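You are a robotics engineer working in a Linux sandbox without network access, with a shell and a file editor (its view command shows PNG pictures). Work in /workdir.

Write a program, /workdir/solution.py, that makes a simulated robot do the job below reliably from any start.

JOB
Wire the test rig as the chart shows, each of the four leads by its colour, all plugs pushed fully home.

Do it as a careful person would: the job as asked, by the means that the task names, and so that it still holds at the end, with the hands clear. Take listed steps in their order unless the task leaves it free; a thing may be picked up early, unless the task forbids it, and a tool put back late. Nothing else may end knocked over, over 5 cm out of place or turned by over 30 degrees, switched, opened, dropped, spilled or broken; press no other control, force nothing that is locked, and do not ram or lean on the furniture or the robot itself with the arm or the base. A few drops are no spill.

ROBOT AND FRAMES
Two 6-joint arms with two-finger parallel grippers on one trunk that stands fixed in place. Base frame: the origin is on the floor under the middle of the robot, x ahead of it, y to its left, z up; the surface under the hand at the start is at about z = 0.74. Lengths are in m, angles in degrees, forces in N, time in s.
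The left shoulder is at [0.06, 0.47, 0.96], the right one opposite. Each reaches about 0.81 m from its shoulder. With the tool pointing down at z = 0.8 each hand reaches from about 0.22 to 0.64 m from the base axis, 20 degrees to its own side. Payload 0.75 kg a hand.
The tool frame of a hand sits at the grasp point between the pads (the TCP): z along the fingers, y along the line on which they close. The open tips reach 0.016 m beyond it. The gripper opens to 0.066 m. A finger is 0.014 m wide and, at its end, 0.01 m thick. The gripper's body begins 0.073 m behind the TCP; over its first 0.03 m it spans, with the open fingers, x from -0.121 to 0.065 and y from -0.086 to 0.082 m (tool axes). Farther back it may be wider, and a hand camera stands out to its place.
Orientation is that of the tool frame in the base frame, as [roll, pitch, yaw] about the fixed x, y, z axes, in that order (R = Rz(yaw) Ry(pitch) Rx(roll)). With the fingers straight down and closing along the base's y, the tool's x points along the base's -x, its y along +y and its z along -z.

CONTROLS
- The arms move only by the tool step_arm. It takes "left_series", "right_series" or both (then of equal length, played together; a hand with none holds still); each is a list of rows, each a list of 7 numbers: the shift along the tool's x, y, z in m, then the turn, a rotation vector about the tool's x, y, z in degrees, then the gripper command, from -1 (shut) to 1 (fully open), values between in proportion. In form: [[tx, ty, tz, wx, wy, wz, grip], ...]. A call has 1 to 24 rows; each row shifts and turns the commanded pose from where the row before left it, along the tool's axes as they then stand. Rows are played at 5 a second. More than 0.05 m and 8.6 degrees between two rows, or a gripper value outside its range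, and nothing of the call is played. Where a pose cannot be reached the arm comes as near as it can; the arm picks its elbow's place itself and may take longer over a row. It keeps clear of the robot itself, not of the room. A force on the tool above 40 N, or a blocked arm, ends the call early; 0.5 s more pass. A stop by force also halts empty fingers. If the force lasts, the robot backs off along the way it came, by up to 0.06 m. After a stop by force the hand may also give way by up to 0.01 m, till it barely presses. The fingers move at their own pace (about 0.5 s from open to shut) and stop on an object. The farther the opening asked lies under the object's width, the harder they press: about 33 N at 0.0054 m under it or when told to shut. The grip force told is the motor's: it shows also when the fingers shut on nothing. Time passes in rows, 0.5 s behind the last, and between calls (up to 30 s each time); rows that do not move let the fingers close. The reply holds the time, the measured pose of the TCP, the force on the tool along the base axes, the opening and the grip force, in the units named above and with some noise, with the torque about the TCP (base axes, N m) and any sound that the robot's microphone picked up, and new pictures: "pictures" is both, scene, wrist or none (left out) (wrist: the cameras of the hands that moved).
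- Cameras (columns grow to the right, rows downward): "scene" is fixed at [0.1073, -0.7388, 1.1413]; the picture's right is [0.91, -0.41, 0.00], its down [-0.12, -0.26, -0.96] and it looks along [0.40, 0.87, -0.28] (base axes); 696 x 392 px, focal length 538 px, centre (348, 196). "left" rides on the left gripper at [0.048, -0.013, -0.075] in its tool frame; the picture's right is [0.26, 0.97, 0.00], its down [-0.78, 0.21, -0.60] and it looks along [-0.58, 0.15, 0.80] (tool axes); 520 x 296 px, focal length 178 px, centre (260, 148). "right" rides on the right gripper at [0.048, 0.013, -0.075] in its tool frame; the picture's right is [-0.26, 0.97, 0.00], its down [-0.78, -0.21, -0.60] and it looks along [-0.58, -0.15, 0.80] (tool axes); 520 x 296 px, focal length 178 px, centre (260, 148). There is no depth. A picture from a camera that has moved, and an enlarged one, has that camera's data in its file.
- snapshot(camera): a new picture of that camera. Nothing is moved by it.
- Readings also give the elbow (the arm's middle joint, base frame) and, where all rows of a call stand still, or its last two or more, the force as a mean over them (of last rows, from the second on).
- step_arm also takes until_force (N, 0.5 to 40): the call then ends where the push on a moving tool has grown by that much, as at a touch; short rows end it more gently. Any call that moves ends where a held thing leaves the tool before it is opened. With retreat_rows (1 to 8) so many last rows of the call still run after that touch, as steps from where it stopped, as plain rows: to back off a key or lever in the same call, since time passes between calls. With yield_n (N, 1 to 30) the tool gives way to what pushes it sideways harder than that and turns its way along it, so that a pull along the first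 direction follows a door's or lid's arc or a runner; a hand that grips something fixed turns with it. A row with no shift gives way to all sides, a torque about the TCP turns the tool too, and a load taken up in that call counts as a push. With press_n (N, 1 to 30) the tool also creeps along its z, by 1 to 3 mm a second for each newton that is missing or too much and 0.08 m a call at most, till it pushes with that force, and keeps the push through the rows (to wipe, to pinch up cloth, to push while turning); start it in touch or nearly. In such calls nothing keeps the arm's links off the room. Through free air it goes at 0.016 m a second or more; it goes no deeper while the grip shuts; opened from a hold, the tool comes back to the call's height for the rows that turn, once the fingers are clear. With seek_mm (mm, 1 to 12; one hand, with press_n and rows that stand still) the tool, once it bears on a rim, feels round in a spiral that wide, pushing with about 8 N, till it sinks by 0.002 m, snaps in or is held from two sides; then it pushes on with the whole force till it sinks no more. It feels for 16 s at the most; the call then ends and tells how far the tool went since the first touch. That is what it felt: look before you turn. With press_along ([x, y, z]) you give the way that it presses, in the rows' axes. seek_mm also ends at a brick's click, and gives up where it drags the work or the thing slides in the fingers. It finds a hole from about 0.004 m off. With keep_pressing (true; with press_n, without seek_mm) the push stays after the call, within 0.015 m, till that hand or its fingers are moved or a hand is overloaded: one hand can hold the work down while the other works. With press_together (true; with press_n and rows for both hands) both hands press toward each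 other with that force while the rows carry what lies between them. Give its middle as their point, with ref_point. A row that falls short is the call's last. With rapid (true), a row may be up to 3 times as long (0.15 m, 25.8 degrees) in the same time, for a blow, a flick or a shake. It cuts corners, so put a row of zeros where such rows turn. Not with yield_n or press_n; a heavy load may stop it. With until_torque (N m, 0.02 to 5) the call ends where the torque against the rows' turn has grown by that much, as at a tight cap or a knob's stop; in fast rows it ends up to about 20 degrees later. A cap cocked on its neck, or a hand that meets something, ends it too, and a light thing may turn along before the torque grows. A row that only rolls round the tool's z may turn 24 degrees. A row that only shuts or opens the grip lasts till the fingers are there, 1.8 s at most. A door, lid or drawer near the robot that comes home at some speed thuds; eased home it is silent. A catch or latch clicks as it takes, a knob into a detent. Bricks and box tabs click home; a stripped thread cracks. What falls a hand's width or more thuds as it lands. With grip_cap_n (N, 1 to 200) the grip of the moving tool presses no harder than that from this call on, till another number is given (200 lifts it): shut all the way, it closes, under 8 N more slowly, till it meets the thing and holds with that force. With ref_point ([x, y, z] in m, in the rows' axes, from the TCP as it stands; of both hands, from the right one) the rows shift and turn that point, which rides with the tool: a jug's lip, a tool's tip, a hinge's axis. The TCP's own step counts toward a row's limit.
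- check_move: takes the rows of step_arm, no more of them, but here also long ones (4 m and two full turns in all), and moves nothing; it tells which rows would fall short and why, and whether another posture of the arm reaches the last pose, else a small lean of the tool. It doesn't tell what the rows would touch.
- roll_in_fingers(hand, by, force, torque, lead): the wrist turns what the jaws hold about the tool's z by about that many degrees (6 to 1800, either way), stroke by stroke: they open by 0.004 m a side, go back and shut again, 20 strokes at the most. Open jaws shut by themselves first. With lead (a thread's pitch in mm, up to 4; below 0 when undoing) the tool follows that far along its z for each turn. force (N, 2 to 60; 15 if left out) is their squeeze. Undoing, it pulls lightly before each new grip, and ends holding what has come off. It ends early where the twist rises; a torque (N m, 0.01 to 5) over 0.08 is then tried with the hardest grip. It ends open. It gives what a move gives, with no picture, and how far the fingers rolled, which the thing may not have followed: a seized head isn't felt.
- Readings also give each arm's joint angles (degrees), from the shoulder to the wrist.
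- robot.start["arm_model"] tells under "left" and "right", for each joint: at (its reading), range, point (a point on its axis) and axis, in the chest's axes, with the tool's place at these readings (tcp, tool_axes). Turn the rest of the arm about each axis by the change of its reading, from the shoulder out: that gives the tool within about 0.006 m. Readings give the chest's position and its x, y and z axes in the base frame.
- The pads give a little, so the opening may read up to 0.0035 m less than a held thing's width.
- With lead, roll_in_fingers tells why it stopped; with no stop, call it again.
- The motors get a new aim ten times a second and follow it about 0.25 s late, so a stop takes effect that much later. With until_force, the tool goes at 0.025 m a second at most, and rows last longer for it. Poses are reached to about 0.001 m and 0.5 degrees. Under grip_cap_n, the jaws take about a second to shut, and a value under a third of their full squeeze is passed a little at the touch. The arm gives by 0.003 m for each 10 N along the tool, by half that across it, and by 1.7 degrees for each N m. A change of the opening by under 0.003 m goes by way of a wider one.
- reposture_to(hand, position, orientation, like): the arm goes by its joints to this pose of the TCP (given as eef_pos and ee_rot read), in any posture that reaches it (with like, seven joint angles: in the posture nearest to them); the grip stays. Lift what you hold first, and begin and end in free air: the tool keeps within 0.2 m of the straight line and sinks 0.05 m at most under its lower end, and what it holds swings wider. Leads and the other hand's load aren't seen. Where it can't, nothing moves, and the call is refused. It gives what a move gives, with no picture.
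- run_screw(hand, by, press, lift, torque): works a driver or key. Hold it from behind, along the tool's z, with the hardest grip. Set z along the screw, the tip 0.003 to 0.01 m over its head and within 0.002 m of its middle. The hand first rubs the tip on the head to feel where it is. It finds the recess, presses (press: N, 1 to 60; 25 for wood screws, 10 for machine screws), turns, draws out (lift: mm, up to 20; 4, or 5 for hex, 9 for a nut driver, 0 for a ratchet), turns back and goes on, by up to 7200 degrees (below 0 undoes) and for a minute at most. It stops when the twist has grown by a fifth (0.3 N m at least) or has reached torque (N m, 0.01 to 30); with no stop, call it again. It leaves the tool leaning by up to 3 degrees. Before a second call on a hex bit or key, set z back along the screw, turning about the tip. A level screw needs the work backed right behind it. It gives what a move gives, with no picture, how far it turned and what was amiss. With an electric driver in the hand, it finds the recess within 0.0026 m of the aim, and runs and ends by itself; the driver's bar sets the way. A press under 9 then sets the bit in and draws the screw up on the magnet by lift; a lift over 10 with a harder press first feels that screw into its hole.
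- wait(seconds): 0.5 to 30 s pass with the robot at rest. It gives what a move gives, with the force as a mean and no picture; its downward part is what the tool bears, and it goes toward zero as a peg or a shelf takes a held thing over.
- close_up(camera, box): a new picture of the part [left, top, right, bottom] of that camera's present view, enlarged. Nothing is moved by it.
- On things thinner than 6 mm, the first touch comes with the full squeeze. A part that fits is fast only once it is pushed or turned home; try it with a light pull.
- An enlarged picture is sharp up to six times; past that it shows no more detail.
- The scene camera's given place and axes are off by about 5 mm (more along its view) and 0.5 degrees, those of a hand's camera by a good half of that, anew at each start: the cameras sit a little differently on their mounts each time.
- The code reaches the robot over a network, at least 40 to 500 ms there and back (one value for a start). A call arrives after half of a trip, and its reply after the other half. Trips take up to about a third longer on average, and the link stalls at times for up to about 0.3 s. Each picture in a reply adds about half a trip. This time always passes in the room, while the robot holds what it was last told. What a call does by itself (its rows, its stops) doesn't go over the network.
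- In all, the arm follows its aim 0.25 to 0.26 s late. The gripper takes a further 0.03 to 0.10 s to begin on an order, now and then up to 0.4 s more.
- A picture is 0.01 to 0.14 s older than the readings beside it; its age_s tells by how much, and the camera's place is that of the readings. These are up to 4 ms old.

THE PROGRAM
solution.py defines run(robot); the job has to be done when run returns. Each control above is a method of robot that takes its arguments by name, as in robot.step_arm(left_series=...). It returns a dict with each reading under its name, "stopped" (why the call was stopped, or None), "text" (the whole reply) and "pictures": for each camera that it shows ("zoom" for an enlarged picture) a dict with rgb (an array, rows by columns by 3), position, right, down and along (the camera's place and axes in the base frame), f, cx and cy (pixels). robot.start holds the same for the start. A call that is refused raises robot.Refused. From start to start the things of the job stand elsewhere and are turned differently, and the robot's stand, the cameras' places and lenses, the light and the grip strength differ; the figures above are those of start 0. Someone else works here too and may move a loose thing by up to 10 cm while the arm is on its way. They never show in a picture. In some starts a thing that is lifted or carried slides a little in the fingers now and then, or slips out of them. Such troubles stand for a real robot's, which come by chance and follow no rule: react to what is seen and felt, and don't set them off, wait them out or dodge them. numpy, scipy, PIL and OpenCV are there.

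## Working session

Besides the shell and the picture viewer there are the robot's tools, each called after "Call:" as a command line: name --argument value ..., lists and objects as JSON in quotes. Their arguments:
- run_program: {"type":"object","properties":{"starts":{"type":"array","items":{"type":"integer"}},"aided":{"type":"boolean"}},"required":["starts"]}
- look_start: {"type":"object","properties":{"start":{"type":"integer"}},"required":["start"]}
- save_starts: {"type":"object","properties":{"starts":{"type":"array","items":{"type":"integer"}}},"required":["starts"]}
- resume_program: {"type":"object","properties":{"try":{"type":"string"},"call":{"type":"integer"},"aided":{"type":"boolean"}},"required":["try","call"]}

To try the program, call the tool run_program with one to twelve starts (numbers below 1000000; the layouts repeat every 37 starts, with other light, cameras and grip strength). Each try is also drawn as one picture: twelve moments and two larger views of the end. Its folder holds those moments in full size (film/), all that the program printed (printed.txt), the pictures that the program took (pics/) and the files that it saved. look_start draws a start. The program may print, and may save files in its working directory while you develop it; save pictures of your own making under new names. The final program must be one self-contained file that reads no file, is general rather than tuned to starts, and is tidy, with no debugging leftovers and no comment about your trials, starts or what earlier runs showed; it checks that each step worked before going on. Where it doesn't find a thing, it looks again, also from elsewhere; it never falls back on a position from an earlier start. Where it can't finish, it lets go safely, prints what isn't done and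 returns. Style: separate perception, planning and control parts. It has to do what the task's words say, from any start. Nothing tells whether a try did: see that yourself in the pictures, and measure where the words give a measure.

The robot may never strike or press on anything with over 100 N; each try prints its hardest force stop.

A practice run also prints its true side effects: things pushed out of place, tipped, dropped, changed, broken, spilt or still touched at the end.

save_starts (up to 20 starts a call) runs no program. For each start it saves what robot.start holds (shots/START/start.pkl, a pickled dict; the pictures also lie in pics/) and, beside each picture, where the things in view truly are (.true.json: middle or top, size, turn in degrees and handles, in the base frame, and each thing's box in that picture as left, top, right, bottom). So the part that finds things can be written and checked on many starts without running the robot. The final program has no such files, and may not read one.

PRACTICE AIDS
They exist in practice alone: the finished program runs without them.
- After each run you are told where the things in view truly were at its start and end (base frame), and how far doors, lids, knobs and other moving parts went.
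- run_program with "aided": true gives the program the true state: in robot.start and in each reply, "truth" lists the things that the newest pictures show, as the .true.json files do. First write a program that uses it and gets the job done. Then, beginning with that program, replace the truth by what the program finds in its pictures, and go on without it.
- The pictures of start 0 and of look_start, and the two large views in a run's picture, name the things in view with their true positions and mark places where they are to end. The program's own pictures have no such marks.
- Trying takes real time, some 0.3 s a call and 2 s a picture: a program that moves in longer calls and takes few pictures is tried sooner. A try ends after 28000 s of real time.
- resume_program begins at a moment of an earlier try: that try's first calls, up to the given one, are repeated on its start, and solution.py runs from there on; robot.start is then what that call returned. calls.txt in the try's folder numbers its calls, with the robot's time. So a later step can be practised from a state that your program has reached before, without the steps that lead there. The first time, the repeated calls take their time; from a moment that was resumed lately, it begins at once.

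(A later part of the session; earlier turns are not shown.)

Call:
run_program --starts '[16,11,22,32,8,30]'

```text
start 16: the program ran to its end; ended at 519 s after 400 calls; force stops 0; side effects: none; picture: runs/021_start16/film.png
truly, at the start (base frame, m): red test lead middle [0.372, 0.238, 0.743]; red banana plug middle [0.446, 0.325, 0.745], turned -57.0 degrees; red banana plug middle [0.481, 0.271, 0.745], turned -57.0 degrees; black test lead middle [0.334, 0.139, 0.743]; black banana plug middle [0.445, 0.114, 0.745], turned -119.0 degrees; black banana plug middle [0.414, 0.058, 0.745], turned -119.0 degrees; white test lead middle [0.342, 0.006, 0.742]; white wide plug middle [0.452, 0.008, 0.744], turned -106.0 degrees; white narrow plug middle [0.434, -0.054, 0.743], turned -106.0 degrees; orange test lead middle [0.263, -0.084, 0.742]; orange wide plug middle [0.373, -0.093, 0.744], turned -112.0 degrees; orange narrow plug middle [0.35, -0.152, 0.743], turned -112.0 degrees; black contact bar middle [0.435, 0.49, 0.751], turned -90.0 degrees; small mid-frame middle [0.421, -0.386, 0.754], turned -90.0 degrees; yellow torch module middle [0.5, 0.49, 0.751], turned -90.0 degrees
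truly, at the end (base frame, m): red test lead middle [0.389, 0.215, 0.761]; red banana plug middle [0.494, 0.275, 0.78], turned -90.0 degrees; red banana plug middle [0.494, 0.154, 0.78], turned -90.0 degrees; black test lead middle [0.389, 0.176, 0.762]; black banana plug middle [0.494, 0.235, 0.78], turned -90.0 degrees; black banana plug middle [0.494, 0.114, 0.78], turned -90.0 degrees; white test lead middle [0.389, 0.028, 0.761]; white wide plug middle [0.493, 0.07, 0.78], turned -90.0 degrees; white narrow plug middle [0.492, -0.016, 0.78], turned -90.0 degrees; orange test lead middle [0.39, -0.111, 0.762]; orange wide plug middle [0.493, -0.056, 0.78], turned -90.0 degrees; orange narrow plug middle [0.492, -0.165, 0.78], turned -90.0 degrees; small mid-frame middle [0.421, -0.386, 0.754], turned -90.0 degrees; pocketed screen frame middle [0.421, -0.478, 0.754], turned -90.0 degrees; black contact bar middle [0.435, 0.49, 0.751], turned -90.0 degrees; green charger board middle [0.435, 0.56, 0.755], turned -90.0 degrees
All eight plugs are home.

start 11: the program ran to its end; ended at 562 s after 456 calls; force stops 0; side effects: none; picture: runs/021_start11/film.png
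truly, at the start (base frame, m): red test lead middle [0.291, 0.24, 0.743]; red banana plug middle [0.403, 0.264, 0.745], turned -94.0 degrees; red banana plug middle [0.398, 0.2, 0.745], turned -94.0 degrees; black test lead middle [0.331, 0.09, 0.743]; black banana plug middle [0.435, 0.136, 0.745], turned -82.0 degrees; black banana plug middle [0.444, 0.072, 0.745], turned -82.0 degrees; white test lead middle [0.352, 0.011, 0.745]; white wide plug middle [0.462, 0.01, 0.744], turned -108.0 degrees; white narrow plug middle [0.442, -0.051, 0.743], turned -108.0 degrees; orange test lead middle [0.219, -0.031, 0.742]; orange wide plug middle [0.328, -0.011, 0.744], turned -96.0 degrees; orange narrow plug middle [0.321, -0.074, 0.743], turned -96.0 degrees; black contact bar middle [0.435, 0.49, 0.751], turned -90.0 degrees; yellow torch module middle [0.5, 0.49, 0.751], turned -90.0 degrees; green charger board middle [0.435, 0.56, 0.755], turned -90.0 degrees; blue charge display middle [0.5, 0.55, 0.75], turned -90.0 degrees
truly, at the end (base frame, m): red test lead middle [0.389, 0.216, 0.761]; red banana plug middle [0.494, 0.275, 0.78], turned -90.0 degrees; red banana plug middle [0.494, 0.154, 0.78], turned -90.0 degrees; black test lead middle [0.389, 0.174, 0.762]; black banana plug middle [0.494, 0.235, 0.78], turned -90.0 degrees; black banana plug middle [0.494, 0.114, 0.78], turned -90.0 degrees; white test lead middle [0.394, 0.004, 0.765]; white wide plug middle [0.493, 0.07, 0.78], turned -90.0 degrees; white narrow plug middle [0.492, -0.016, 0.78], turned -90.0 degrees; orange test lead middle [0.39, -0.101, 0.762]; orange wide plug middle [0.492, -0.056, 0.78], turned -90.0 degrees; orange narrow plug middle [0.492, -0.165, 0.78], turned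 -90.0 degrees; small mid-frame middle [0.421, -0.386, 0.754], turned -90.0 degrees; pocketed screen frame middle [0.421, -0.478, 0.754], turned -90.0 degrees; yellow-banded battery middle [0.567, -0.386, 0.753], turned -90.0 degrees; blue back cover middle [0.571, -0.478, 0.755], turned -90.0 degrees
All eight plugs are home.

start 22: the program ran to its end; ended at 589 s after 470 calls; force stops 1, the hardest at 40 N; side effects: none; picture: runs/021_start22/film.png
truly, at the start (base frame, m): red test lead middle [0.348, 0.353, 0.743]; red banana plug middle [0.46, 0.331, 0.745], turned -118.0 degrees; red banana plug middle [0.43, 0.274, 0.745], turned -118.0 degrees; black test lead middle [0.272, 0.168, 0.743]; black banana plug middle [0.381, 0.199, 0.745], turned -90.0 degrees; black banana plug middle [0.381, 0.135, 0.745], turned -90.0 degrees; white test lead middle [0.275, 0.003, 0.742]; white wide plug middle [0.378, 0.046, 0.744], turned -84.0 degrees; white narrow plug middle [0.384, -0.018, 0.743], turned -84.0 degrees; orange test lead middle [0.235, -0.107, 0.742]; orange wide plug middle [0.326, -0.043, 0.744], turned -71.0 degrees; orange narrow plug middle [0.346, -0.103, 0.743], turned -71.0 degrees; black contact bar middle [0.435, 0.54, 0.751], turned -90.0 degrees; green charger board middle [0.435, 0.61, 0.755], turned -90.0 degrees; blue charge display middle [0.5, 0.6, 0.75], turned -90.0 degrees; small mid-frame middle [0.421, -0.336, 0.754], turned -90.0 degrees
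truly, at the end (base frame, m): red test lead middle [0.389, 0.266, 0.762]; red banana plug middle [0.494, 0.325, 0.78], turned -90.0 degrees; red banana plug middle [0.494, 0.204, 0.78], turned -90.0 degrees; black test lead middle [0.389, 0.222, 0.761]; black banana plug middle [0.494, 0.285, 0.78], turned -90.0 degrees; black banana plug middle [0.494, 0.164, 0.78], turned -90.0 degrees; white test lead middle [0.389, 0.075, 0.762]; white wide plug middle [0.493, 0.12, 0.78], turned -90.0 degrees; white narrow plug middle [0.492, 0.034, 0.78], turned -90.0 degrees; orange test lead middle [0.39, -0.061, 0.762]; orange wide plug middle [0.493, -0.005, 0.78], turned -90.0 degrees; orange narrow plug middle [0.492, -0.115, 0.78], turned -90.0 degrees; pocketed screen frame middle [0.421, -0.428, 0.754], turned -90.0 degrees; small mid-frame middle [0.421, -0.336, 0.754], turned -90.0 degrees; blue back cover middle [0.571, -0.428, 0.755], turned -90.0 degrees; yellow-banded battery middle [0.567, -0.336, 0.753], turned -90.0 degrees
METER OUT: the plug is not in the fingers
All eight plugs are home.

start 32: the program ran to its end; ended at 727 s after 473 calls; force stops 0; side effects: none; picture: runs/021_start32/film.png
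truly, at the start (base frame, m): red test lead middle [0.322, 0.31, 0.743]; red banana plug middle [0.42, 0.368, 0.745], turned -76.0 degrees; red banana plug middle [0.436, 0.305, 0.745], turned -76.0 degrees; black test lead middle [0.367, 0.167, 0.743]; black banana plug middle [0.464, 0.217, 0.745], turned -78.0 degrees; black banana plug middle [0.486, 0.161, 0.745], turned -82.0 degrees; white test lead middle [0.347, 0.037, 0.742]; white wide plug middle [0.428, 0.093, 0.744], turned -77.0 degrees; white narrow plug middle [0.465, 0.048, 0.743], turned -76.0 degrees; orange test lead middle [0.394, -0.116, 0.742]; orange wide plug middle [0.47, -0.035, 0.744], turned -60.0 degrees; orange narrow plug middle [0.502, -0.091, 0.743], turned -60.0 degrees; small mid-frame middle [0.471, -0.286, 0.754], turned -90.0 degrees; yellow-banded battery middle [0.617, -0.286, 0.753], turned -90.0 degrees; pocketed screen frame middle [0.471, -0.378, 0.754], turned -90.0 degrees; green charger board middle [0.485, 0.66, 0.755], turned -90.0 degrees
truly, at the end (base frame, m): red test lead middle [0.439, 0.314, 0.761]; red banana plug middle [0.544, 0.375, 0.78], turned -90.0 degrees; red banana plug middle [0.544, 0.254, 0.78], turned -90.0 degrees; black test lead middle [0.438, 0.275, 0.762]; black banana plug middle [0.544, 0.335, 0.78], turned -90.0 degrees; black banana plug middle [0.544, 0.214, 0.78], turned -90.0 degrees; white test lead middle [0.439, 0.129, 0.762]; white wide plug middle [0.542, 0.17, 0.78], turned -90.0 degrees; white narrow plug middle [0.542, 0.084, 0.78], turned -90.0 degrees; orange test lead middle [0.417, -0.091, 0.752]; orange wide plug middle [0.47, -0.032, 0.744], turned -76.0 degrees; orange narrow plug middle [0.542, -0.065, 0.779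], turned -90.0 degrees; pocketed screen frame middle [0.471, -0.378, 0.754], turned -90.0 degrees; small mid-frame middle [0.471, -0.286, 0.754], turned -90.0 degrees; blue back cover middle [0.621, -0.378, 0.755], turned -90.0 degrees; yellow-banded battery middle [0.617, -0.286, 0.753], turned -90.0 degrees
METER OUT: no hand reaches the plug
METER OUT: no hand reaches the plug
METER OUT: no hand reaches the plug
METER OUT: no hand reaches the plug
METER OUT: no hand reaches the plug
METER OUT: no hand reaches the plug
METER OUT: no hand reaches the plug
METER OUT: no hand reaches the plug
Not done: METER OUT

start 8: the program ran to its end; ended at 555 s after 423 calls; force stops 0; side effects: none; picture: runs/021_start8/film.png
truly, at the start (base frame, m): red test lead middle [0.302, 0.278, 0.743]; red banana plug middle [0.416, 0.28, 0.745], turned -106.0 degrees; red banana plug middle [0.399, 0.218, 0.745], turned -106.0 degrees; black test lead middle [0.261, 0.083, 0.743]; black banana plug middle [0.369, 0.123, 0.745], turned -86.0 degrees; black banana plug middle [0.373, 0.059, 0.745], turned -86.0 degrees; white test lead middle [0.259, -0.084, 0.742]; white wide plug middle [0.363, -0.044, 0.744], turned -86.0 degrees; white narrow plug middle [0.367, -0.108, 0.743], turned -86.0 degrees; orange test lead middle [0.289, -0.174, 0.742]; orange wide plug middle [0.398, -0.156, 0.744], turned -98.0 degrees; orange narrow plug middle [0.389, -0.219, 0.743], turned -98.0 degrees; wiring chart middle [0.699, -0.009, 0.873], turned -89.0 degrees; small mid-frame middle [0.371, -0.436, 0.754], turned -90.0 degrees; black contact bar middle [0.385, 0.44, 0.751], turned -90.0 degrees; yellow-banded battery middle [0.517, -0.436, 0.753], turned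 -90.0 degrees
truly, at the end (base frame, m): red test lead middle [0.338, 0.164, 0.762]; red banana plug middle [0.444, 0.225, 0.78], turned -90.0 degrees; red banana plug middle [0.444, 0.104, 0.78], turned -90.0 degrees; black test lead middle [0.339, 0.124, 0.761]; black banana plug middle [0.444, 0.185, 0.78], turned -90.0 degrees; black banana plug middle [0.444, 0.064, 0.78], turned -90.0 degrees; white test lead middle [0.339, -0.023, 0.761]; white wide plug middle [0.443, 0.02, 0.78], turned -90.0 degrees; white narrow plug middle [0.442, -0.066, 0.78], turned -90.0 degrees; orange test lead middle [0.34, -0.161, 0.762]; orange wide plug middle [0.443, -0.106, 0.78], turned -90.0 degrees; orange narrow plug middle [0.442, -0.215, 0.78], turned -90.0 degrees; small mid-frame middle [0.371, -0.436, 0.754], turned -90.0 degrees; pocketed screen frame middle [0.371, -0.528, 0.754], turned -90.0 degrees; yellow-banded battery middle [0.517, -0.436, 0.753], turned -90.0 degrees; blue back cover middle [0.521, -0.528, 0.755], turned -90.0 degrees
All eight plugs are home.

start 30: the program ran to its end; ended at 540 s after 449 calls; force stops 0; side effects: none; picture: runs/021_start30/film.png
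truly, at the start (base frame, m): red test lead middle [0.286, 0.337, 0.743]; red banana plug middle [0.399, 0.348, 0.745], turned -101.0 degrees; red banana plug middle [0.387, 0.285, 0.745], turned -101.0 degrees; black test lead middle [0.348, 0.299, 0.743]; black banana plug middle [0.461, 0.283, 0.745], turned -114.0 degrees; black banana plug middle [0.434, 0.224, 0.745], turned -114.0 degrees; white test lead middle [0.227, 0.171, 0.742]; white wide plug middle [0.33, 0.21, 0.744], turned -86.0 degrees; white narrow plug middle [0.334, 0.147, 0.743], turned -86.0 degrees; orange test lead middle [0.337, -0.105, 0.742]; orange wide plug middle [0.429, -0.043, 0.744], turned -73.0 degrees; orange narrow plug middle [0.447, -0.104, 0.743], turned -73.0 degrees; small mid-frame middle [0.421, -0.286, 0.754], turned -90.0 degrees; black contact bar middle [0.435, 0.59, 0.751], turned -90.0 degrees; yellow-banded battery middle [0.567, -0.286, 0.753], turned -90.0 degrees; green charger board middle [0.435, 0.66, 0.755], turned -90.0 degrees
truly, at the end (base frame, m): red test lead middle [0.389, 0.317, 0.761]; red banana plug middle [0.494, 0.375, 0.78], turned -90.0 degrees; red banana plug middle [0.494, 0.254, 0.78], turned -90.0 degrees; black test lead middle [0.389, 0.273, 0.762]; black banana plug middle [0.494, 0.335, 0.78], turned -90.0 degrees; black banana plug middle [0.494, 0.214, 0.78], turned -90.0 degrees; white test lead middle [0.389, 0.126, 0.762]; white wide plug middle [0.493, 0.17, 0.78], turned -90.0 degrees; white narrow plug middle [0.492, 0.084, 0.78], turned -90.0 degrees; orange test lead middle [0.39, -0.009, 0.762]; orange wide plug middle [0.493, 0.044, 0.78], turned -90.0 degrees; orange narrow plug middle [0.492, -0.065, 0.78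], turned -90.0 degrees; pocketed screen frame middle [0.421, -0.378, 0.754], turned -90.0 degrees; small mid-frame middle [0.421, -0.286, 0.754], turned -90.0 degrees; blue back cover middle [0.571, -0.378, 0.755], turned -90.0 degrees; yellow-banded battery middle [0.567, -0.286, 0.753], turned -90.0 degrees
All eight plugs are home.
```

```bash
cd /workdir; grep -v '^c[0-9]*    ' runs/021_start32/trace.txt | grep -n -A60 'choose_move.*METER OUT' | cut -c1-230 | head -70
```

```text
140:c312 = choose_move -> [ow(-73.8,-240.2,3.9 y30 p0.1 r1) s0.99 room20/20, METER OUT, False]
141-c312 = plan_relay -> [grasp right lean35 back19 ease-2, (-70.0,-166.0,4.0 y0 p-0.0 r0)]
142-c312 = plan -> [grasp right lean35 back19 ease-2, (-70.0,-166.0,4.0 y0 p-0.0 r0)]
143-c316 = loose_plugs -> [ow(-72.0,-238.8,3.5 y30 p0.5 r0) s1.00 room20/20]
144-c316 = look_closer -> ow(-72.0,-238.8,3.5 y30 p0.5 r0) s1.00 room20/20
145-c316 = plan_relay -> None
146-c316 !! plan no hand reaches the plug
147-c316 > look_down right -0.0900 -0.2461 0.2000
148-c319 = look_down -> True
149-c320 = loose_plugs -> [on(-41.8,-295.5,3.2 y29 p0.1 r0) s0.98 room20/20, ow(-73.7,-240.6,3.9 y29 p0.1 r0) s0.96 room20/20]
150:c320 = choose_move -> [ow(-73.7,-240.6,3.9 y29 p0.1 r0) s0.96 room20/20, METER OUT, False]
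151-c320 = plan_relay -> [grasp right lean45 back19 ease-2, (-70.0,-166.0,4.0 y0 p-0.0 r0)]
152-c320 = plan -> [grasp right lean45 back19 ease-2, (-70.0,-166.0,4.0 y0 p-0.0 r0)]
153-c323 = loose_plugs -> [ow(-72.0,-238.9,3.7 y30 p0.4 r-0) s0.94 room20/20]
154-c323 = look_closer -> ow(-72.0,-238.9,3.7 y30 p0.4 r-0) s0.94 room20/20
155-c323 = plan_relay -> None
156-c323 !! plan no hand reaches the plug
157-c323 > look_down right -0.0900 -0.2463 0.2000
158-c325 = look_down -> True
159-c326 = loose_plugs -> [ow(-73.0,-239.9,4.0 y29 p0.1 r1) s0.98 room20/20, on(-41.7,-295.1,3.3 y29 p0.0 r0) s0.97 room20/20]
160:c326 = choose_move -> [ow(-73.0,-239.9,4.0 y29 p0.1 r1) s0.98 room20/20, METER OUT, True]
161-c326 = plan_relay -> [grasp right lean45 back19 ease-2, (-70.0,-166.0,4.0 y0 p-0.0 r0)]
162-c326 = plan -> [grasp right lean45 back19 ease-2, (-70.0,-166.0,4.0 y0 p-0.0 r0)]
163-c329 = loose_plugs -> [ow(-71.8,-238.9,3.7 y30 p0.3 r-0) s0.98 room20/20]
164-c329 = look_closer -> ow(-71.8,-238.9,3.7 y30 p0.3 r-0) s0.98 room20/20
165-c329 = plan_relay -> None
166-c329 !! plan no hand reaches the plug
167-c329 > look_down right -0.0900 -0.2456 0.2000
168-c331 = look_down -> True
169-c332 = loose_plugs -> [ow(-72.9,-239.9,4.0 y29 p0.1 r1) s0.98 room20/20, on(-41.5,-295.2,3.3 y29 p0.1 r0) s0.98 room20/20]
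170-c332 = choose_move -> [on(-41.5,-295.2,3.3 y29 p0.1 r0) s0.98 room20/20, PHONE PORT, False]
171-c332 = plan -> [grasp right lean25 back19 ease12, None]
172-c335 = loose_plugs -> [on(-40.5,-293.9,2.9 y30 p0.7 r0) s1.00 room20/20]
173-c335 = look_closer -> on(-40.5,-293.9,2.9 y30 p0.7 r0) s1.00 room20/20
174-c335 = plan -> [grasp right lean25 back19 ease12, None]
175-c335 > pick right on(-40.5,-293.9,2.9 y30 p0.7 r0) s1.00 room20/20 (-19.0,0.0,14.1 y180 p25.0 r180)
176-c336 > lower right (-57.0,-303.4,14.1 y-150 p25.0 r180)
177-c344 > lower right (-57.0,-303.4,18.4 y-150 p25.0 r180)
178-c350 > insert right PHONE PORT
179-c353 = held_pose -> (-11.6,-0.2,22.5 y-179 p-28.2 r180)
180-c353 > glide right PHONE PORT [0. 0.] -0.0060
181-c360 = held_pose -> (-11.5,-0.2,22.4 y-179 p-28.4 r180)
182-c360 > glide right PHONE PORT [0. 0.] 0.0025
183-c376 > push_home right PHONE PORT
184-c379 = push_home -> True
185-c379 > let_go right
186-c381 > look_down right -0.0900 -0.2456 0.2000
187-c383 = look_down -> True
188-c384 = loose_plugs -> [ow(-72.1,-239.5,3.9 y12 p0.1 r-0) s0.98 room20/20]
189:c384 = choose_move -> [ow(-72.1,-239.5,3.9 y12 p0.1 r-0) s0.98 room20/20, METER OUT, False]
190-c384 = plan_relay -> [grasp right lean45 back19 ease-2, (-70.0,-166.0,4.0 y0 p-0.0 r0)]
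191-c384 = plan -> [grasp right lean45 back19 ease-2, (-70.0,-166.0,4.0 y0 p-0.0 r0)]
192-c387 = loose_plugs -> [ow(-71.3,-239.9,3.9 y13 p0.3 r-0) s0.93 room20/20]
193-c387 = look_closer -> ow(-71.3,-239.9,3.9 y13 p0.3 r-0) s0.93 room20/20
194-c387 = plan_relay -> None
195-c387 !! plan no hand reaches the plug
196-c387 > look_down right -0.0900 -0.2419 0.2000
197-c389 = look_down -> True
198-c390 = loose_plugs -> [ow(-72.7,-240.7,3.9 y12 p0.1 r-0) s0.98 room20/20]
199:c390 = choose_move -> [ow(-72.7,-240.7,3.9 y12 p0.1 r-0) s0.98 room20/20, METER OUT, False]
200-c390 = plan_relay -> [grasp right lean45 back19 ease-2, (-70.0,-166.0,4.0 y0 p-0.0 r0)]
201-c390 = plan -> [grasp right lean45 back19 ease-2, (-70.0,-166.0,4.0 y0 p-0.0 r0)]
202-c393 = loose_plugs -> [ow(-71.1,-239.8,3.8 y13 p0.4 r-0) s0.96 room20/20]
203-c393 = look_closer -> ow(-71.1,-239.8,3.8 y13 p0.4 r-0) s0.96 room20/20
204-c393 = plan_relay -> None
205-c393 !! plan no hand reaches the plug
206-c393 > look_down right -0.0900 -0.2432 0.2000
207-c395 = look_down -> True
208-c396 = loose_plugs -> [ow(-72.2,-240.2,3.9 y12 p0.1 r-0) s0.98 room20/20]
209:c396 = choose_move -> [ow(-72.2,-240.2,3.9 y12 p0.1 r-0) s0.98 room20/20, METER OUT, False]
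```

```bash
cd /workdir; for s in 16 11 22 8 30 32; do echo == $s; grep -E 'gaps|reseat|!!|draw_back|push_home.*False|stopped.*40' runs/021_start$s/trace.txt | cut -c1-200 | grep -v 'no hand'; done
```

```text
== 16
c223 = push_home -> False
c223 > draw_back left DC SUPPLY -
c389 = gaps -> {'BOOT JIG +': 0.6, 'BOOT JIG -': 0.2}
c392 = gaps -> {'DC SUPPLY +': 0.4, 'DC SUPPLY -': 0.3, 'DC SUPPLY USB': -0.1}
c395 = gaps -> {'METER IN': -0.4, 'METER OUT': -0.7}
c399 = gaps -> {'PHONE PORT': 0.1}
== 11
c445 = gaps -> {'BOOT JIG +': 0.9, 'BOOT JIG -': 0.7}
c448 = gaps -> {'DC SUPPLY +': 0.5, 'DC SUPPLY -': 0.0, 'DC SUPPLY USB': -0.3}
c451 = gaps -> {'METER IN': -0.5, 'METER OUT': -0.8}
c455 = gaps -> {'PHONE PORT': -0.2}
== 22
c188 = push_home -> False
c188 > draw_back left BOOT JIG +
c284 !! pick the plug is not in the fingers
c339    r 9 tip(10.3,-166.2,38.7 y-0 p2.5 r-2) lead [0. 0. 0.] F [1.3 4.1 6.1] o14.6 q-17/74 {'stopped': 'stopped in row 9 (right hand): the force on the tool passed its limit at 40 N (the reading', '
c459 = gaps -> {'BOOT JIG +': 0.2, 'BOOT JIG -': 0.1}
c462 = gaps -> {'DC SUPPLY +': 0.3, 'DC SUPPLY -': 0.2, 'DC SUPPLY USB': -0.2}
c465 = gaps -> {'METER IN': -0.3, 'METER OUT': -0.3}
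c469 = gaps -> {'PHONE PORT': -0.3}
== 8
c91 = push_home -> False
c91 > draw_back left DC SUPPLY -
c296 = push_home -> False
c296 > draw_back left BOOT JIG -
c412 = gaps -> {'BOOT JIG +': 0.7, 'BOOT JIG -': 0.3}
c415 = gaps -> {'DC SUPPLY +': 0.4, 'DC SUPPLY -': -0.0, 'DC SUPPLY USB': -0.2}
c419 = gaps -> {'METER IN': -0.3, 'METER OUT': -0.2}
c422 = gaps -> {'PHONE PORT': -0.5}
== 30
c189 = push_home -> False
c189 > draw_back left BOOT JIG +
c213 = push_home -> False
c213 > draw_back left BOOT JIG +
c410 = push_home -> False
c410 > draw_back left DC SUPPLY +
c439 = gaps -> {'BOOT JIG +': 0.1, 'BOOT JIG -': -0.2}
c442 = gaps -> {'DC SUPPLY +': 0.5, 'DC SUPPLY -': 0.0, 'DC SUPPLY USB': -0.4}
c445 = gaps -> {'METER IN': -0.4, 'METER OUT': -0.2}
c448 = gaps -> {'PHONE PORT': 0.1}
== 32
c45 = push_home -> False
c45 > draw_back left DC SUPPLY +
c67 = push_home -> False
c67 > draw_back left DC SUPPLY +
c415 = gaps -> {'BOOT JIG +': 0.2, 'BOOT JIG -': 0.2}
c418 = gaps -> {'DC SUPPLY +': 0.3, 'DC SUPPLY -': 0.4, 'DC SUPPLY USB': -0.2}
c421 = gaps -> {'METER IN': -0.4, 'METER OUT': None}
c424 = gaps -> {'PHONE PORT': 0.5}
c427 = gaps -> {'BOOT JIG +': 0.1, 'BOOT JIG -': 0.1}
c430 = gaps -> {'DC SUPPLY +': 0.1, 'DC SUPPLY -': 0.3, 'DC SUPPLY USB': -0.2}
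c433 = gaps -> {'METER IN': -0.3, 'METER OUT': None}
c436 = gaps -> {'PHONE PORT': 0.6}
c439 = gaps -> {'BOOT JIG +': 0.0, 'BOOT JIG -': 0.0}
c442 = gaps -> {'DC SUPPLY +': 0.1, 'DC SUPPLY -': 0.3, 'DC SUPPLY USB': -0.3}
c445 = gaps -> {'METER IN': -0.4, 'METER OUT': None}
c448 = gaps -> {'PHONE PORT': -0.1}
c451 = gaps -> {'BOOT JIG +': 0.0, 'BOOT JIG -': 0.1}
c454 = gaps -> {'DC SUPPLY +': 0.1, 'DC SUPPLY -': 0.3, 'DC SUPPLY USB': -0.3}
c457 = gaps -> {'METER IN': -0.4, 'METER OUT': None}
c460 = gaps -> {'PHONE PORT': 0.5}
c463 = gaps -> {'BOOT JIG +': -0.1, 'BOOT JIG -': -0.0}
c466 = gaps -> {'DC SUPPLY +': 0.1, 'DC SUPPLY -': 0.2, 'DC SUPPLY USB': -0.3}
c469 = gaps -> {'METER IN': -0.4, 'METER OUT': None}
c472 = gaps -> {'PHONE PORT': 0.3}
```

View /workdir/runs/021_start32/film.png

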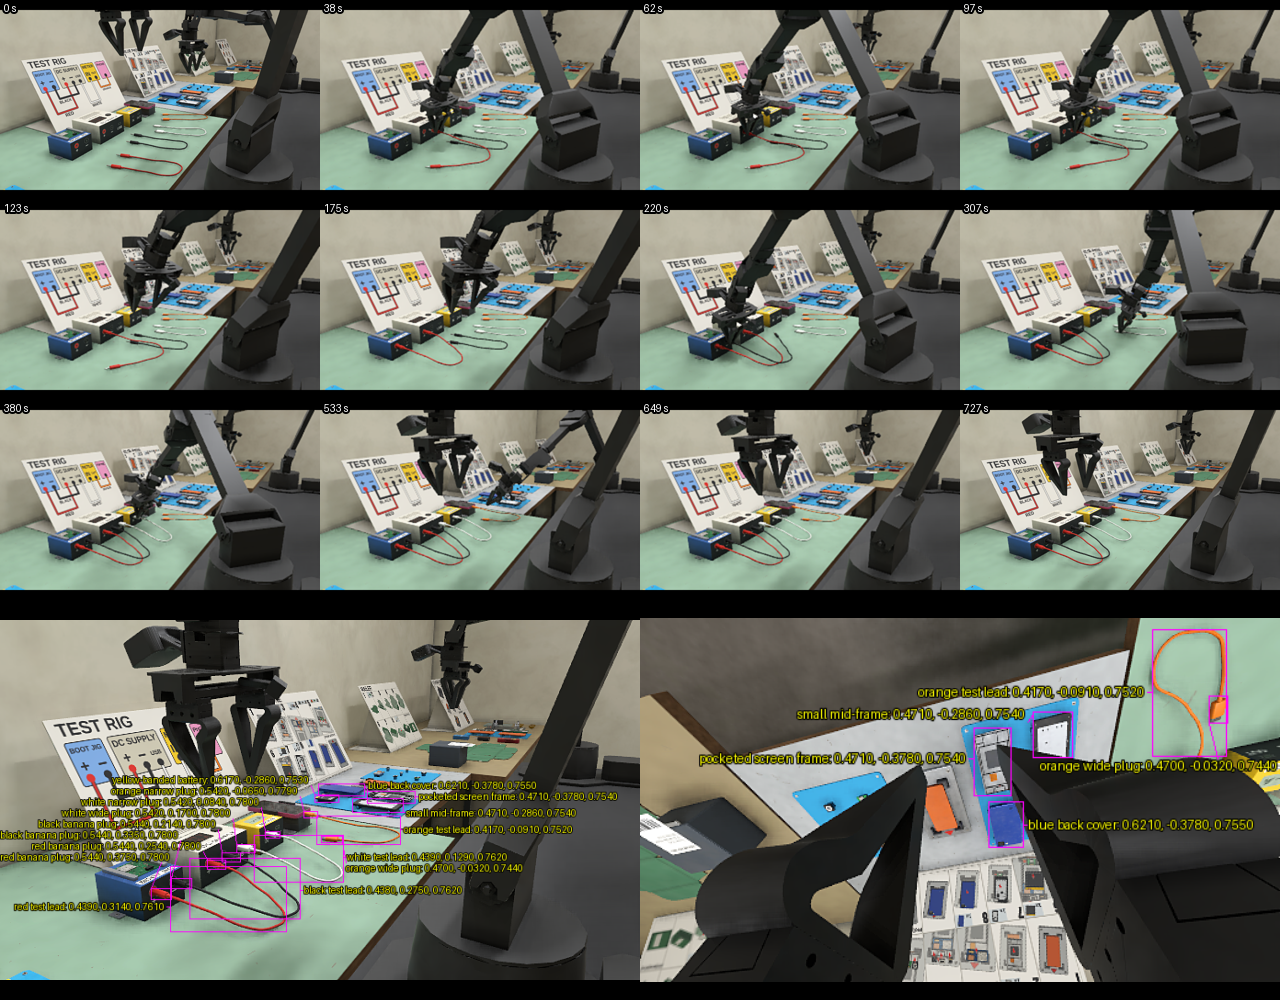

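```bash
cd /workdir; awk -F' ' '{n=substr($1,2)+0} n>=262 && n<=342' runs/021_start22/trace.txt | cut -c1-210
```

```text
c262    r 1 tcp(-168.1,-203.6,18.5 y73 p-19.7 r-0) lead [-5.2 -2.1 -7.5] F [-1.  -2.4  6.5] o23.8 q10/25  
c263    r 2 tcp(-166.9,-205.7,22.9 y73 p-19.5 r0) lead [ 0.3  3.1 12.9] F [ 0.2  2.  -3. ] o23.8 q11/26  
c263 > lower right (-167.9,-203.0,19.5 y-108 p20.0 r180)
c264    r 1 tcp(-168.4,-204.3,22.9 y73 p-19.5 r-0) lead [ 0.   5.8 13.7] F [ 1.6  2.  -3.1] o23.8 q10/26  
c265    r 1 tcp(-167.3,-201.5,24.7 y72 p-20.3 r-0) lead [-1.1  4.3 12.4] F [ 1.5  2.7 -1.9] o23.8 q11/25  
c266    r 1 tcp(-169.5,-203.5,23.8 y72 p-19.5 r0) lead [-0.9  4.4 12.4] F [ 1.2  1.5 -2.8] o23.8 q11/26  
c267    r 1 tcp(-167.5,-203.0,24.2 y72 p-19.9 r-0) lead [-0.2  4.9 12.7] F [ 2.3  1.2 -1.9] o23.8 q10/26  
c268    r 1 tcp(-168.7,-202.0,24.3 y73 p-19.9 r-1) lead [ 0.3  4.4 12.7] F [ 1.3  2.3 -2.5] o23.8 q10/26  
c269    r 1 tcp(-167.3,-202.3,25.2 y72 p-20.1 r-0) lead [ 0.8  1.4 11.1] F [ 0.7  3.9 -3.6] o23.8 q10/26  
c270    r 1 tcp(-168.0,-203.7,24.6 y72 p-19.6 r-1) lead [-0.8  3.7 11.3] F [ 0.8  0.6 -2.9] o23.8 q9/26  
c271    r 1 tcp(-167.6,-202.2,25.1 y72 p-20.0 r-1) lead [-0.7  4.2 11.6] F [ 0.7  2.3 -1.9] o23.8 q10/26  
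c272    r 1 tcp(-168.2,-202.0,25.1 y73 p-20.0 r-1) lead [-1.1  1.9 10.7] F [ 1.6  3.4 -2.2] o23.8 q10/26  
c273    r 1 tcp(-167.5,-203.0,25.6 y72 p-19.7 r-1) lead [-1.5  2.4 10. ] F [ 1.7  1.  -3.3] o23.8 q9/26  
c274    r 1 tcp(-167.4,-203.1,25.6 y72 p-19.7 r-1) lead [-0.2  1.4 10.1] F [ 0.9  1.7 -2.2] o23.8 q9/26  
c275    r 1 tcp(-168.1,-203.4,25.5 y72 p-19.7 r-0) lead [-0.2  1.9 10.2] F [ 0.4  1.3 -2.8] o23.8 q10/26  
c276    r 1 tcp(-168.2,-203.3,25.5 y72 p-19.7 r-0) lead [-0.2  1.9 10.2] F [ 0.9  2.3 -1.9] o23.8 q10/26  
c277    r 1 tcp(-168.0,-203.0,26.4 y72 p-19.8 r-0) lead [-0.4  1.7  9.3] F [ 0.9  2.6 -2.1] o23.8 q10/26  
c278    r 1 tcp(-168.0,-203.0,26.4 y72 p-19.8 r-0) lead [-0.4  1.7  9.3] F [ 0.9  2.2 -2.5] o23.8 q10/26  
c279    r 1 tcp(-168.6,-203.4,26.2 y73 p-19.6 r-0) lead [0.1 2.  9.5] F [ 0.4  1.2 -2.4] o23.8 q10/26  
c280    r 1 tcp(-167.6,-202.9,26.5 y72 p-19.9 r-0) lead [0.7 2.8 9.9] F [ 2.7  2.3 -2.1] o23.8 q10/26  
c281    r 1 tcp(-167.4,-203.1,26.5 y72 p-19.8 r-0) lead [-0.9  1.8  9.3] F [ 0.6  0.  -2.8] o23.8 q10/26  
c282    r 1 tcp(-167.2,-202.8,27.4 y72 p-19.9 r-1) lead [-1.6  1.6  8.4] F [ 1.8  3.2 -2.7] o23.8 q10/26  
c283    r 1 tcp(-169.5,-203.4,26.9 y73 p-19.5 r-0) lead [0.1 2.1 8.7] F [ 0.  -0.3 -1.7] o23.8 q11/27  
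c284    r 1 tcp(-169.8,-203.4,26.9 y73 p-19.6 r0) lead [0.4 2.1 8.7] F [-0.1  1.2 -1.9] o0.1 q11/27  
c284 !! pick the plug is not in the fingers
c284 > let_go right
c285    r 1 tcp(-168.9,-203.8,26.9 y73 p-19.6 r-0) lead [-0.5  2.4  8.7] F [ 1.6  3.4 -2.1] o19.1 q11/27  
c286    r 8 tcp(-176.8,-204.3,104.1 y73 p-19.4 r-0) lead [-0.6  4.6 15.1] F [-0.4 -1.2 -3.8] o19.1 q7/37  
c286 > look_down right -0.1400 -0.1987 0.2000
c287    r 11 tcp(-238.3,-198.7,198.0 y15 p-19.8 r-5) lead [-1.9  1.1 -1.8] F [-1.6 -6.6 -0.9] o65.8 q-22/67  
c288    r 1 tcp(-237.8,-198.6,198.3 y15 p-19.9 r-5) lead [-1.4  0.9 -3.2] F [-1.2 -5.8 -0.5] o65.8 q-22/67  
c288    loc 0.80 223 [ 0.2  0.1  0.3  0.2 -0.1 -0.2]
c288 = look_down -> True
c289 = loose_plugs -> [ow(-162.6,-185.8,3.9 y72 p-0.0 r0) s1.00 room20/20]
c289 = choose_move -> [ow(-162.6,-185.8,3.9 y72 p-0.0 r0) s1.00 room20/20, METER OUT, False]
c289 = plan -> [grasp right lean20 back19 ease7, None]
c290    r 11 tcp(-172.8,-215.0,88.3 y72 p-19.9 r0) lead [-0.8 -3.8 -8.9] F [1.4 2.1 2.2] o35.8 q10/33  
c291    r 1 tcp(-172.7,-214.6,87.6 y71 p-20.0 r0) lead [-1.3 -4.1 -7.9] F [-0.2  0.5  1.2] o35.8 q10/33  
c291    loc 0.73 257 [ 1.5 -1.2  0.3  0.   0.6  0.3]
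c292 = loose_plugs -> [ow(-162.2,-184.7,4.2 y72 p-0.3 r-0) s1.00 room20/20]
c292 = look_closer -> ow(-162.2,-184.7,4.2 y72 p-0.3 r-0) s1.00 room20/20
c292 = plan -> [grasp right lean20 back19 ease7, None]
c292 > pick right ow(-162.2,-184.7,4.2 y72 p-0.3 r-0) s1.00 room20/20 (-19.0,0.0,13.4 y180 p20.0 r180)
c293    r 5 tcp(-167.6,-203.1,37.2 y73 p-19.6 r0) lead [-1.1  1.8 -3.8] F [-2.2 -4.5  1.4] o24.1 q11/28  
c293 > lower right (-167.9,-202.8,14.6 y-108 p20.0 r180)
c294    r 1 tcp(-166.4,-201.9,33.6 y72 p-20.5 r-0) lead [-5.6 -3.7 -8.2] F [0.3 1.9 1.2] o24.1 q11/26  
c295    r 1 tcp(-168.2,-203.2,28.8 y72 p-20.0 r0) lead [-5.  -3.3 -7.2] F [-0.1  0.1  1.3] o24.1 q11/26  
c296    r 1 tcp(-169.8,-205.2,22.5 y73 p-19.2 r-0) lead [-3.3 -1.1 -4.8] F [-0.7 -2.6  1.9] o24.1 q11/26  
c297    r 1 tcp(-168.3,-201.6,21.8 y73 p-20.3 r-0) lead [-0.7  2.3 -2.7] F [-2.8 -3.9  2.5] o24.1 q12/25  
c298    r 1 tcp(-166.5,-200.8,20.5 y72 p-20.6 r-0) lead [ 0.1 -0.9 -4. ] F [-2.2 -2.3  1.6] o24.1 q12/25  
c299    r 1 tcp(-167.5,-202.1,18.1 y72 p-19.9 r0) lead [-1.  -2.3 -4.5] F [-3.1 -3.5  1.6] o24.1 q11/25  
c300    r 1 tcp(-166.7,-202.3,18.3 y72 p-20.3 r0) lead [ -4.3  -6.3 -10.4] F [-2.4 -2.9 14.4] o24.6 q12/25  
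c301    r 2 tcp(-167.4,-204.0,22.9 y72 p-19.6 r-0) lead [-1.   2.5 12.5] F [ 1.7  2.  -3.6] o24.2 q10/26  
c301 > lower right (-167.9,-202.8,19.3 y-108 p20.0 r180)
c302    r 1 tcp(-169.5,-203.1,22.8 y72 p-19.5 r-0) lead [ 1.   3.9 13.4] F [ 3.   2.1 -2.7] o24.2 q10/26  
c303    r 1 tcp(-168.0,-203.0,23.2 y72 p-19.9 r0) lead [ 2.9  2.7 13.3] F [ 1.   3.  -1.7] o24.2 q11/26  
c304    r 1 tcp(-167.5,-202.5,24.2 y72 p-20.1 r-0) lead [ 2.5  2.2 12.3] F [ 1.2  3.  -2.7] o24.2 q11/26  
c305    r 1 tcp(-166.5,-203.0,24.2 y73 p-20.0 r-0) lead [ 0.2  1.3 11.6] F [ 2.1  2.8 -3.1] o24.2 q10/26  
c306    r 1 tcp(-168.7,-202.5,23.6 y73 p-19.8 r-0) lead [-1.1  2.3 12. ] F [ 3.6  5.1 -3.2] o24.2 q10/26  
c307    r 1 tcp(-169.7,-202.3,24.4 y72 p-19.9 r0) lead [ 2.2  0.8 11.3] F [ 0.8  1.8 -4.1] o24.2 q11/26  
c308    r 1 tcp(-167.6,-202.8,24.5 y72 p-19.9 r-0) lead [ 3.   1.5 11.7] F [ 2.4  3.7 -2.3] o24.2 q10/26  
c309    r 1 tcp(-167.4,-202.8,24.6 y72 p-20.0 r-0) lead [ 2.1  2.  11.7] F [ 1.3  0.7 -2.8] o24.2 q10/26  
c310    r 1 tcp(-167.9,-203.3,24.3 y72 p-19.8 r-0) lead [ 1.3  1.2 11.3] F [ 1.7  3.3 -3.1] o24.2 q10/26  
c311    r 1 tcp(-167.7,-203.0,25.2 y72 p-19.9 r-0) lead [ 1.1  0.9 10.4] F [ 1.4  2.4 -3. ] o24.2 q10/26  
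c312    r 1 tcp(-168.1,-203.6,24.7 y72 p-19.8 r-0) lead [ 1.5  1.4 10.8] F [ 1.5  2.2 -2.9] o24.2 q10/26  
c313    r 1 tcp(-167.5,-201.0,25.5 y72 p-20.7 r-0) lead [-1.2  0.6  8.3] F [ 3.8  4.9 -2.7] o24.2 q11/25  
c314    r 1 tcp(-168.2,-204.1,23.3 y72 p-20.2 r-0) lead [-1.5  0.7  9.2] F [ 2.9  4.3 -2.9] o24.2 q11/25  
c315    r 1 tcp(-169.2,-203.2,19.0 y72 p-19.9 r-0) lead [-1.7 -0.3 -3.9] F [-2.9 -4.7  1.7] o24.2 q10/25  
c316    r 1 tcp(-169.5,-202.4,19.2 y72 p-19.7 r-0) lead [-1.4 -1.1 -4.1] F [-1.6 -3.6  2.1] o14.7 q11/25  
c316 > insert right METER OUT
c317    r 20 tip(-18.0,-164.3,49.4 y-0 p0.1 r-0) lead [ 1.7 -0.9 -2.9] F [-5.7 -6.7  0.4] o14.7 q-19/64  
c318    r 1 tip(-16.8,-164.1,48.5 y0 p0.0 r-0) lead [ 0.6 -0.9 -2. ] F [-3.5 -3.   0.9] o14.7 q-19/64  
c318    loc 0.67 145 [ 1.  -0.1  0.8 -0.1  0.4  0.2]
c319    fit_held 0.88 84
c319 = held_pose -> (-12.1,-0.2,19.6 y180 p-20.1 r-180)
c319 > glide right METER OUT [0. 0.] -0.0060
c320    r 1 tip(-14.5,-164.3,47.6 y0 p0.6 r-0) lead [ 2.2 -1.4 -1.7] F [-6.7 -8.5  0.4] o14.7 q-19/64  
c321    r 1 tip(-8.9,-165.7,46.7 y-0 p0.2 r0) lead [ 1.2 -0.8 -2.5] F [-6.2 -8.6  0.8] o14.7 q-19/64  
c322    r 1 tip(-7.0,-165.4,44.5 y-0 p-0.2 r-0) lead [ 0.6 -0.8 -1.7] F [-6.1 -9.   1.9] o14.7 q-20/64  
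c323    r 1 tip(-5.1,-163.4,44.6 y0 p-0.3 r1) lead [-0.6 -1.9 -3.1] F [1.2 1.8 1.1] o14.7 q-19/63  
c324    r 1 tip(-5.4,-163.2,44.4 y0 p-0.2 r1) lead [-0.4 -2.1 -3. ] F [1.  1.7 2.1] o14.7 q-19/63  
c324    loc 0.70 161 [-0.2  0.3 -0.6 -0.1  0.1  0.1]
c325    fit_held 0.98 93
c325 = held_pose -> (-12.0,-0.3,19.3 y180 p-20.0 r-180)
c325 > glide right METER OUT [0. 0.] 0.0025
c326    r 1 tip(-4.4,-167.6,42.3 y0 p-0.1 r-0) lead [-0.1 -1.6 -2.1] F [-6.6 -8.2  1.4] o14.7 q-20/64  
c327    r 1 tip(-3.4,-165.7,40.5 y-0 p0.3 r0) lead [-0.4 -1.4 -1.7] F [-6.  -9.1  0.7] o14.7 q-19/64  
c328    r 1 tip(-2.2,-166.2,41.5 y0 p0.0 r-0) lead [ 0.8 -1.5 -1.8] F [-4.6 -8.2  0.7] o14.7 q-19/64  
c329    r 1 tip(-0.5,-165.8,41.2 y-0 p-0.1 r0) lead [ 0.6 -1.7 -2.6] F [-7.  -9.   0.4] o14.7 q-19/64  
c330    r 1 tip(0.7,-166.0,39.2 y-0 p-0.1 r0) lead [ 0.7 -1.7 -1.7] F [-6.6 -9.   0.5] o14.7 q-19/64  
c331    r 1 tip(1.0,-165.6,38.7 y0 p-0.1 r0) lead [ 1.1 -1.6 -1.8] F [ -7.7 -10.    1.3] o14.7 q-19/64  
c332    r 1 tip(1.3,-165.0,39.1 y0 p-0.1 r0) lead [ 2.8 -2.6 -2.2] F [ -8.5 -10.4   0.7] o14.7 q-19/64  
c333    r 1 tip(1.6,-164.1,39.1 y0 p-0.0 r0) lead [ 3.3 -4.3 -2.1] F [-10.6 -10.6   0.3] o14.7 q-19/64  
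c334    r 1 tip(1.0,-164.6,38.2 y0 p0.2 r-0) lead [ 4.6 -5.4 -1.2] F [-9.4 -8.9  1.1] o14.7 q-19/65  
c335    r 1 tip(1.1,-164.5,38.8 y0 p0.2 r-0) lead [ 5.7 -6.6 -1.2] F [-7.4 -4.7  1.2] o14.7 q-19/65  
c336    r 1 tip(1.1,-164.2,38.8 y0 p0.4 r0) lead [ 6.7 -8.1 -1.2] F [-8.9 -6.5  1.3] o14.7 q-18/65  
c337    r 1 tip(3.4,-167.1,39.5 y-0 p0.3 r-0) lead [ 6.4 -7.5 -1.2] F [-10.5  -8.1   0. ] o14.7 q-19/65  
c337 > push_home right METER OUT
c338    r 9 tip(10.2,-166.8,38.3 y-0 p1.4 r-1) lead [-0.8 -7.6 -0.4] F [-22.3 -15.4   3.1] o14.6 q-18/70 {'heard': 'snap'} P15
c339    r 9 tip(10.3,-166.2,38.7 y-0 p2.5 r-2) lead [0. 0. 0.] F [1.3 4.1 6.1] o14.6 q-17/74 {'stopped': 'stopped in row 9 (right hand): the force on the tool passed its limit at 40 N (the reading', 'stopped in
c340    r 3 tip(10.3,-166.7,38.2 y-0 p2.5 r-2) lead [0. 0. 0.] F [5.  7.3 5.5] o14.6 q-17/74 {'stopped': 'stopped in row 3 (right hand): the force on the tool changed by as much as was asked; the ', 'stopped in
c340 = push_home -> True
c340 > let_go right
c341    r 1 tip(9.1,-167.9,32.7 y-0 p2.7 r-2) lead [1.1 1.1 5.4] F [ 2.8  3.2 -1.4] o24.8 q-17/73  
c342    r 6 tcp(-28.0,-167.9,102.0 y1 p-16.9 r-3) lead [ 1.   4.7 20.6] F [-1.1 -1.6 -2.3] o24.8 q-16/77  
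c342 > look_down right -0.1400 -0.1971 0.2000
```

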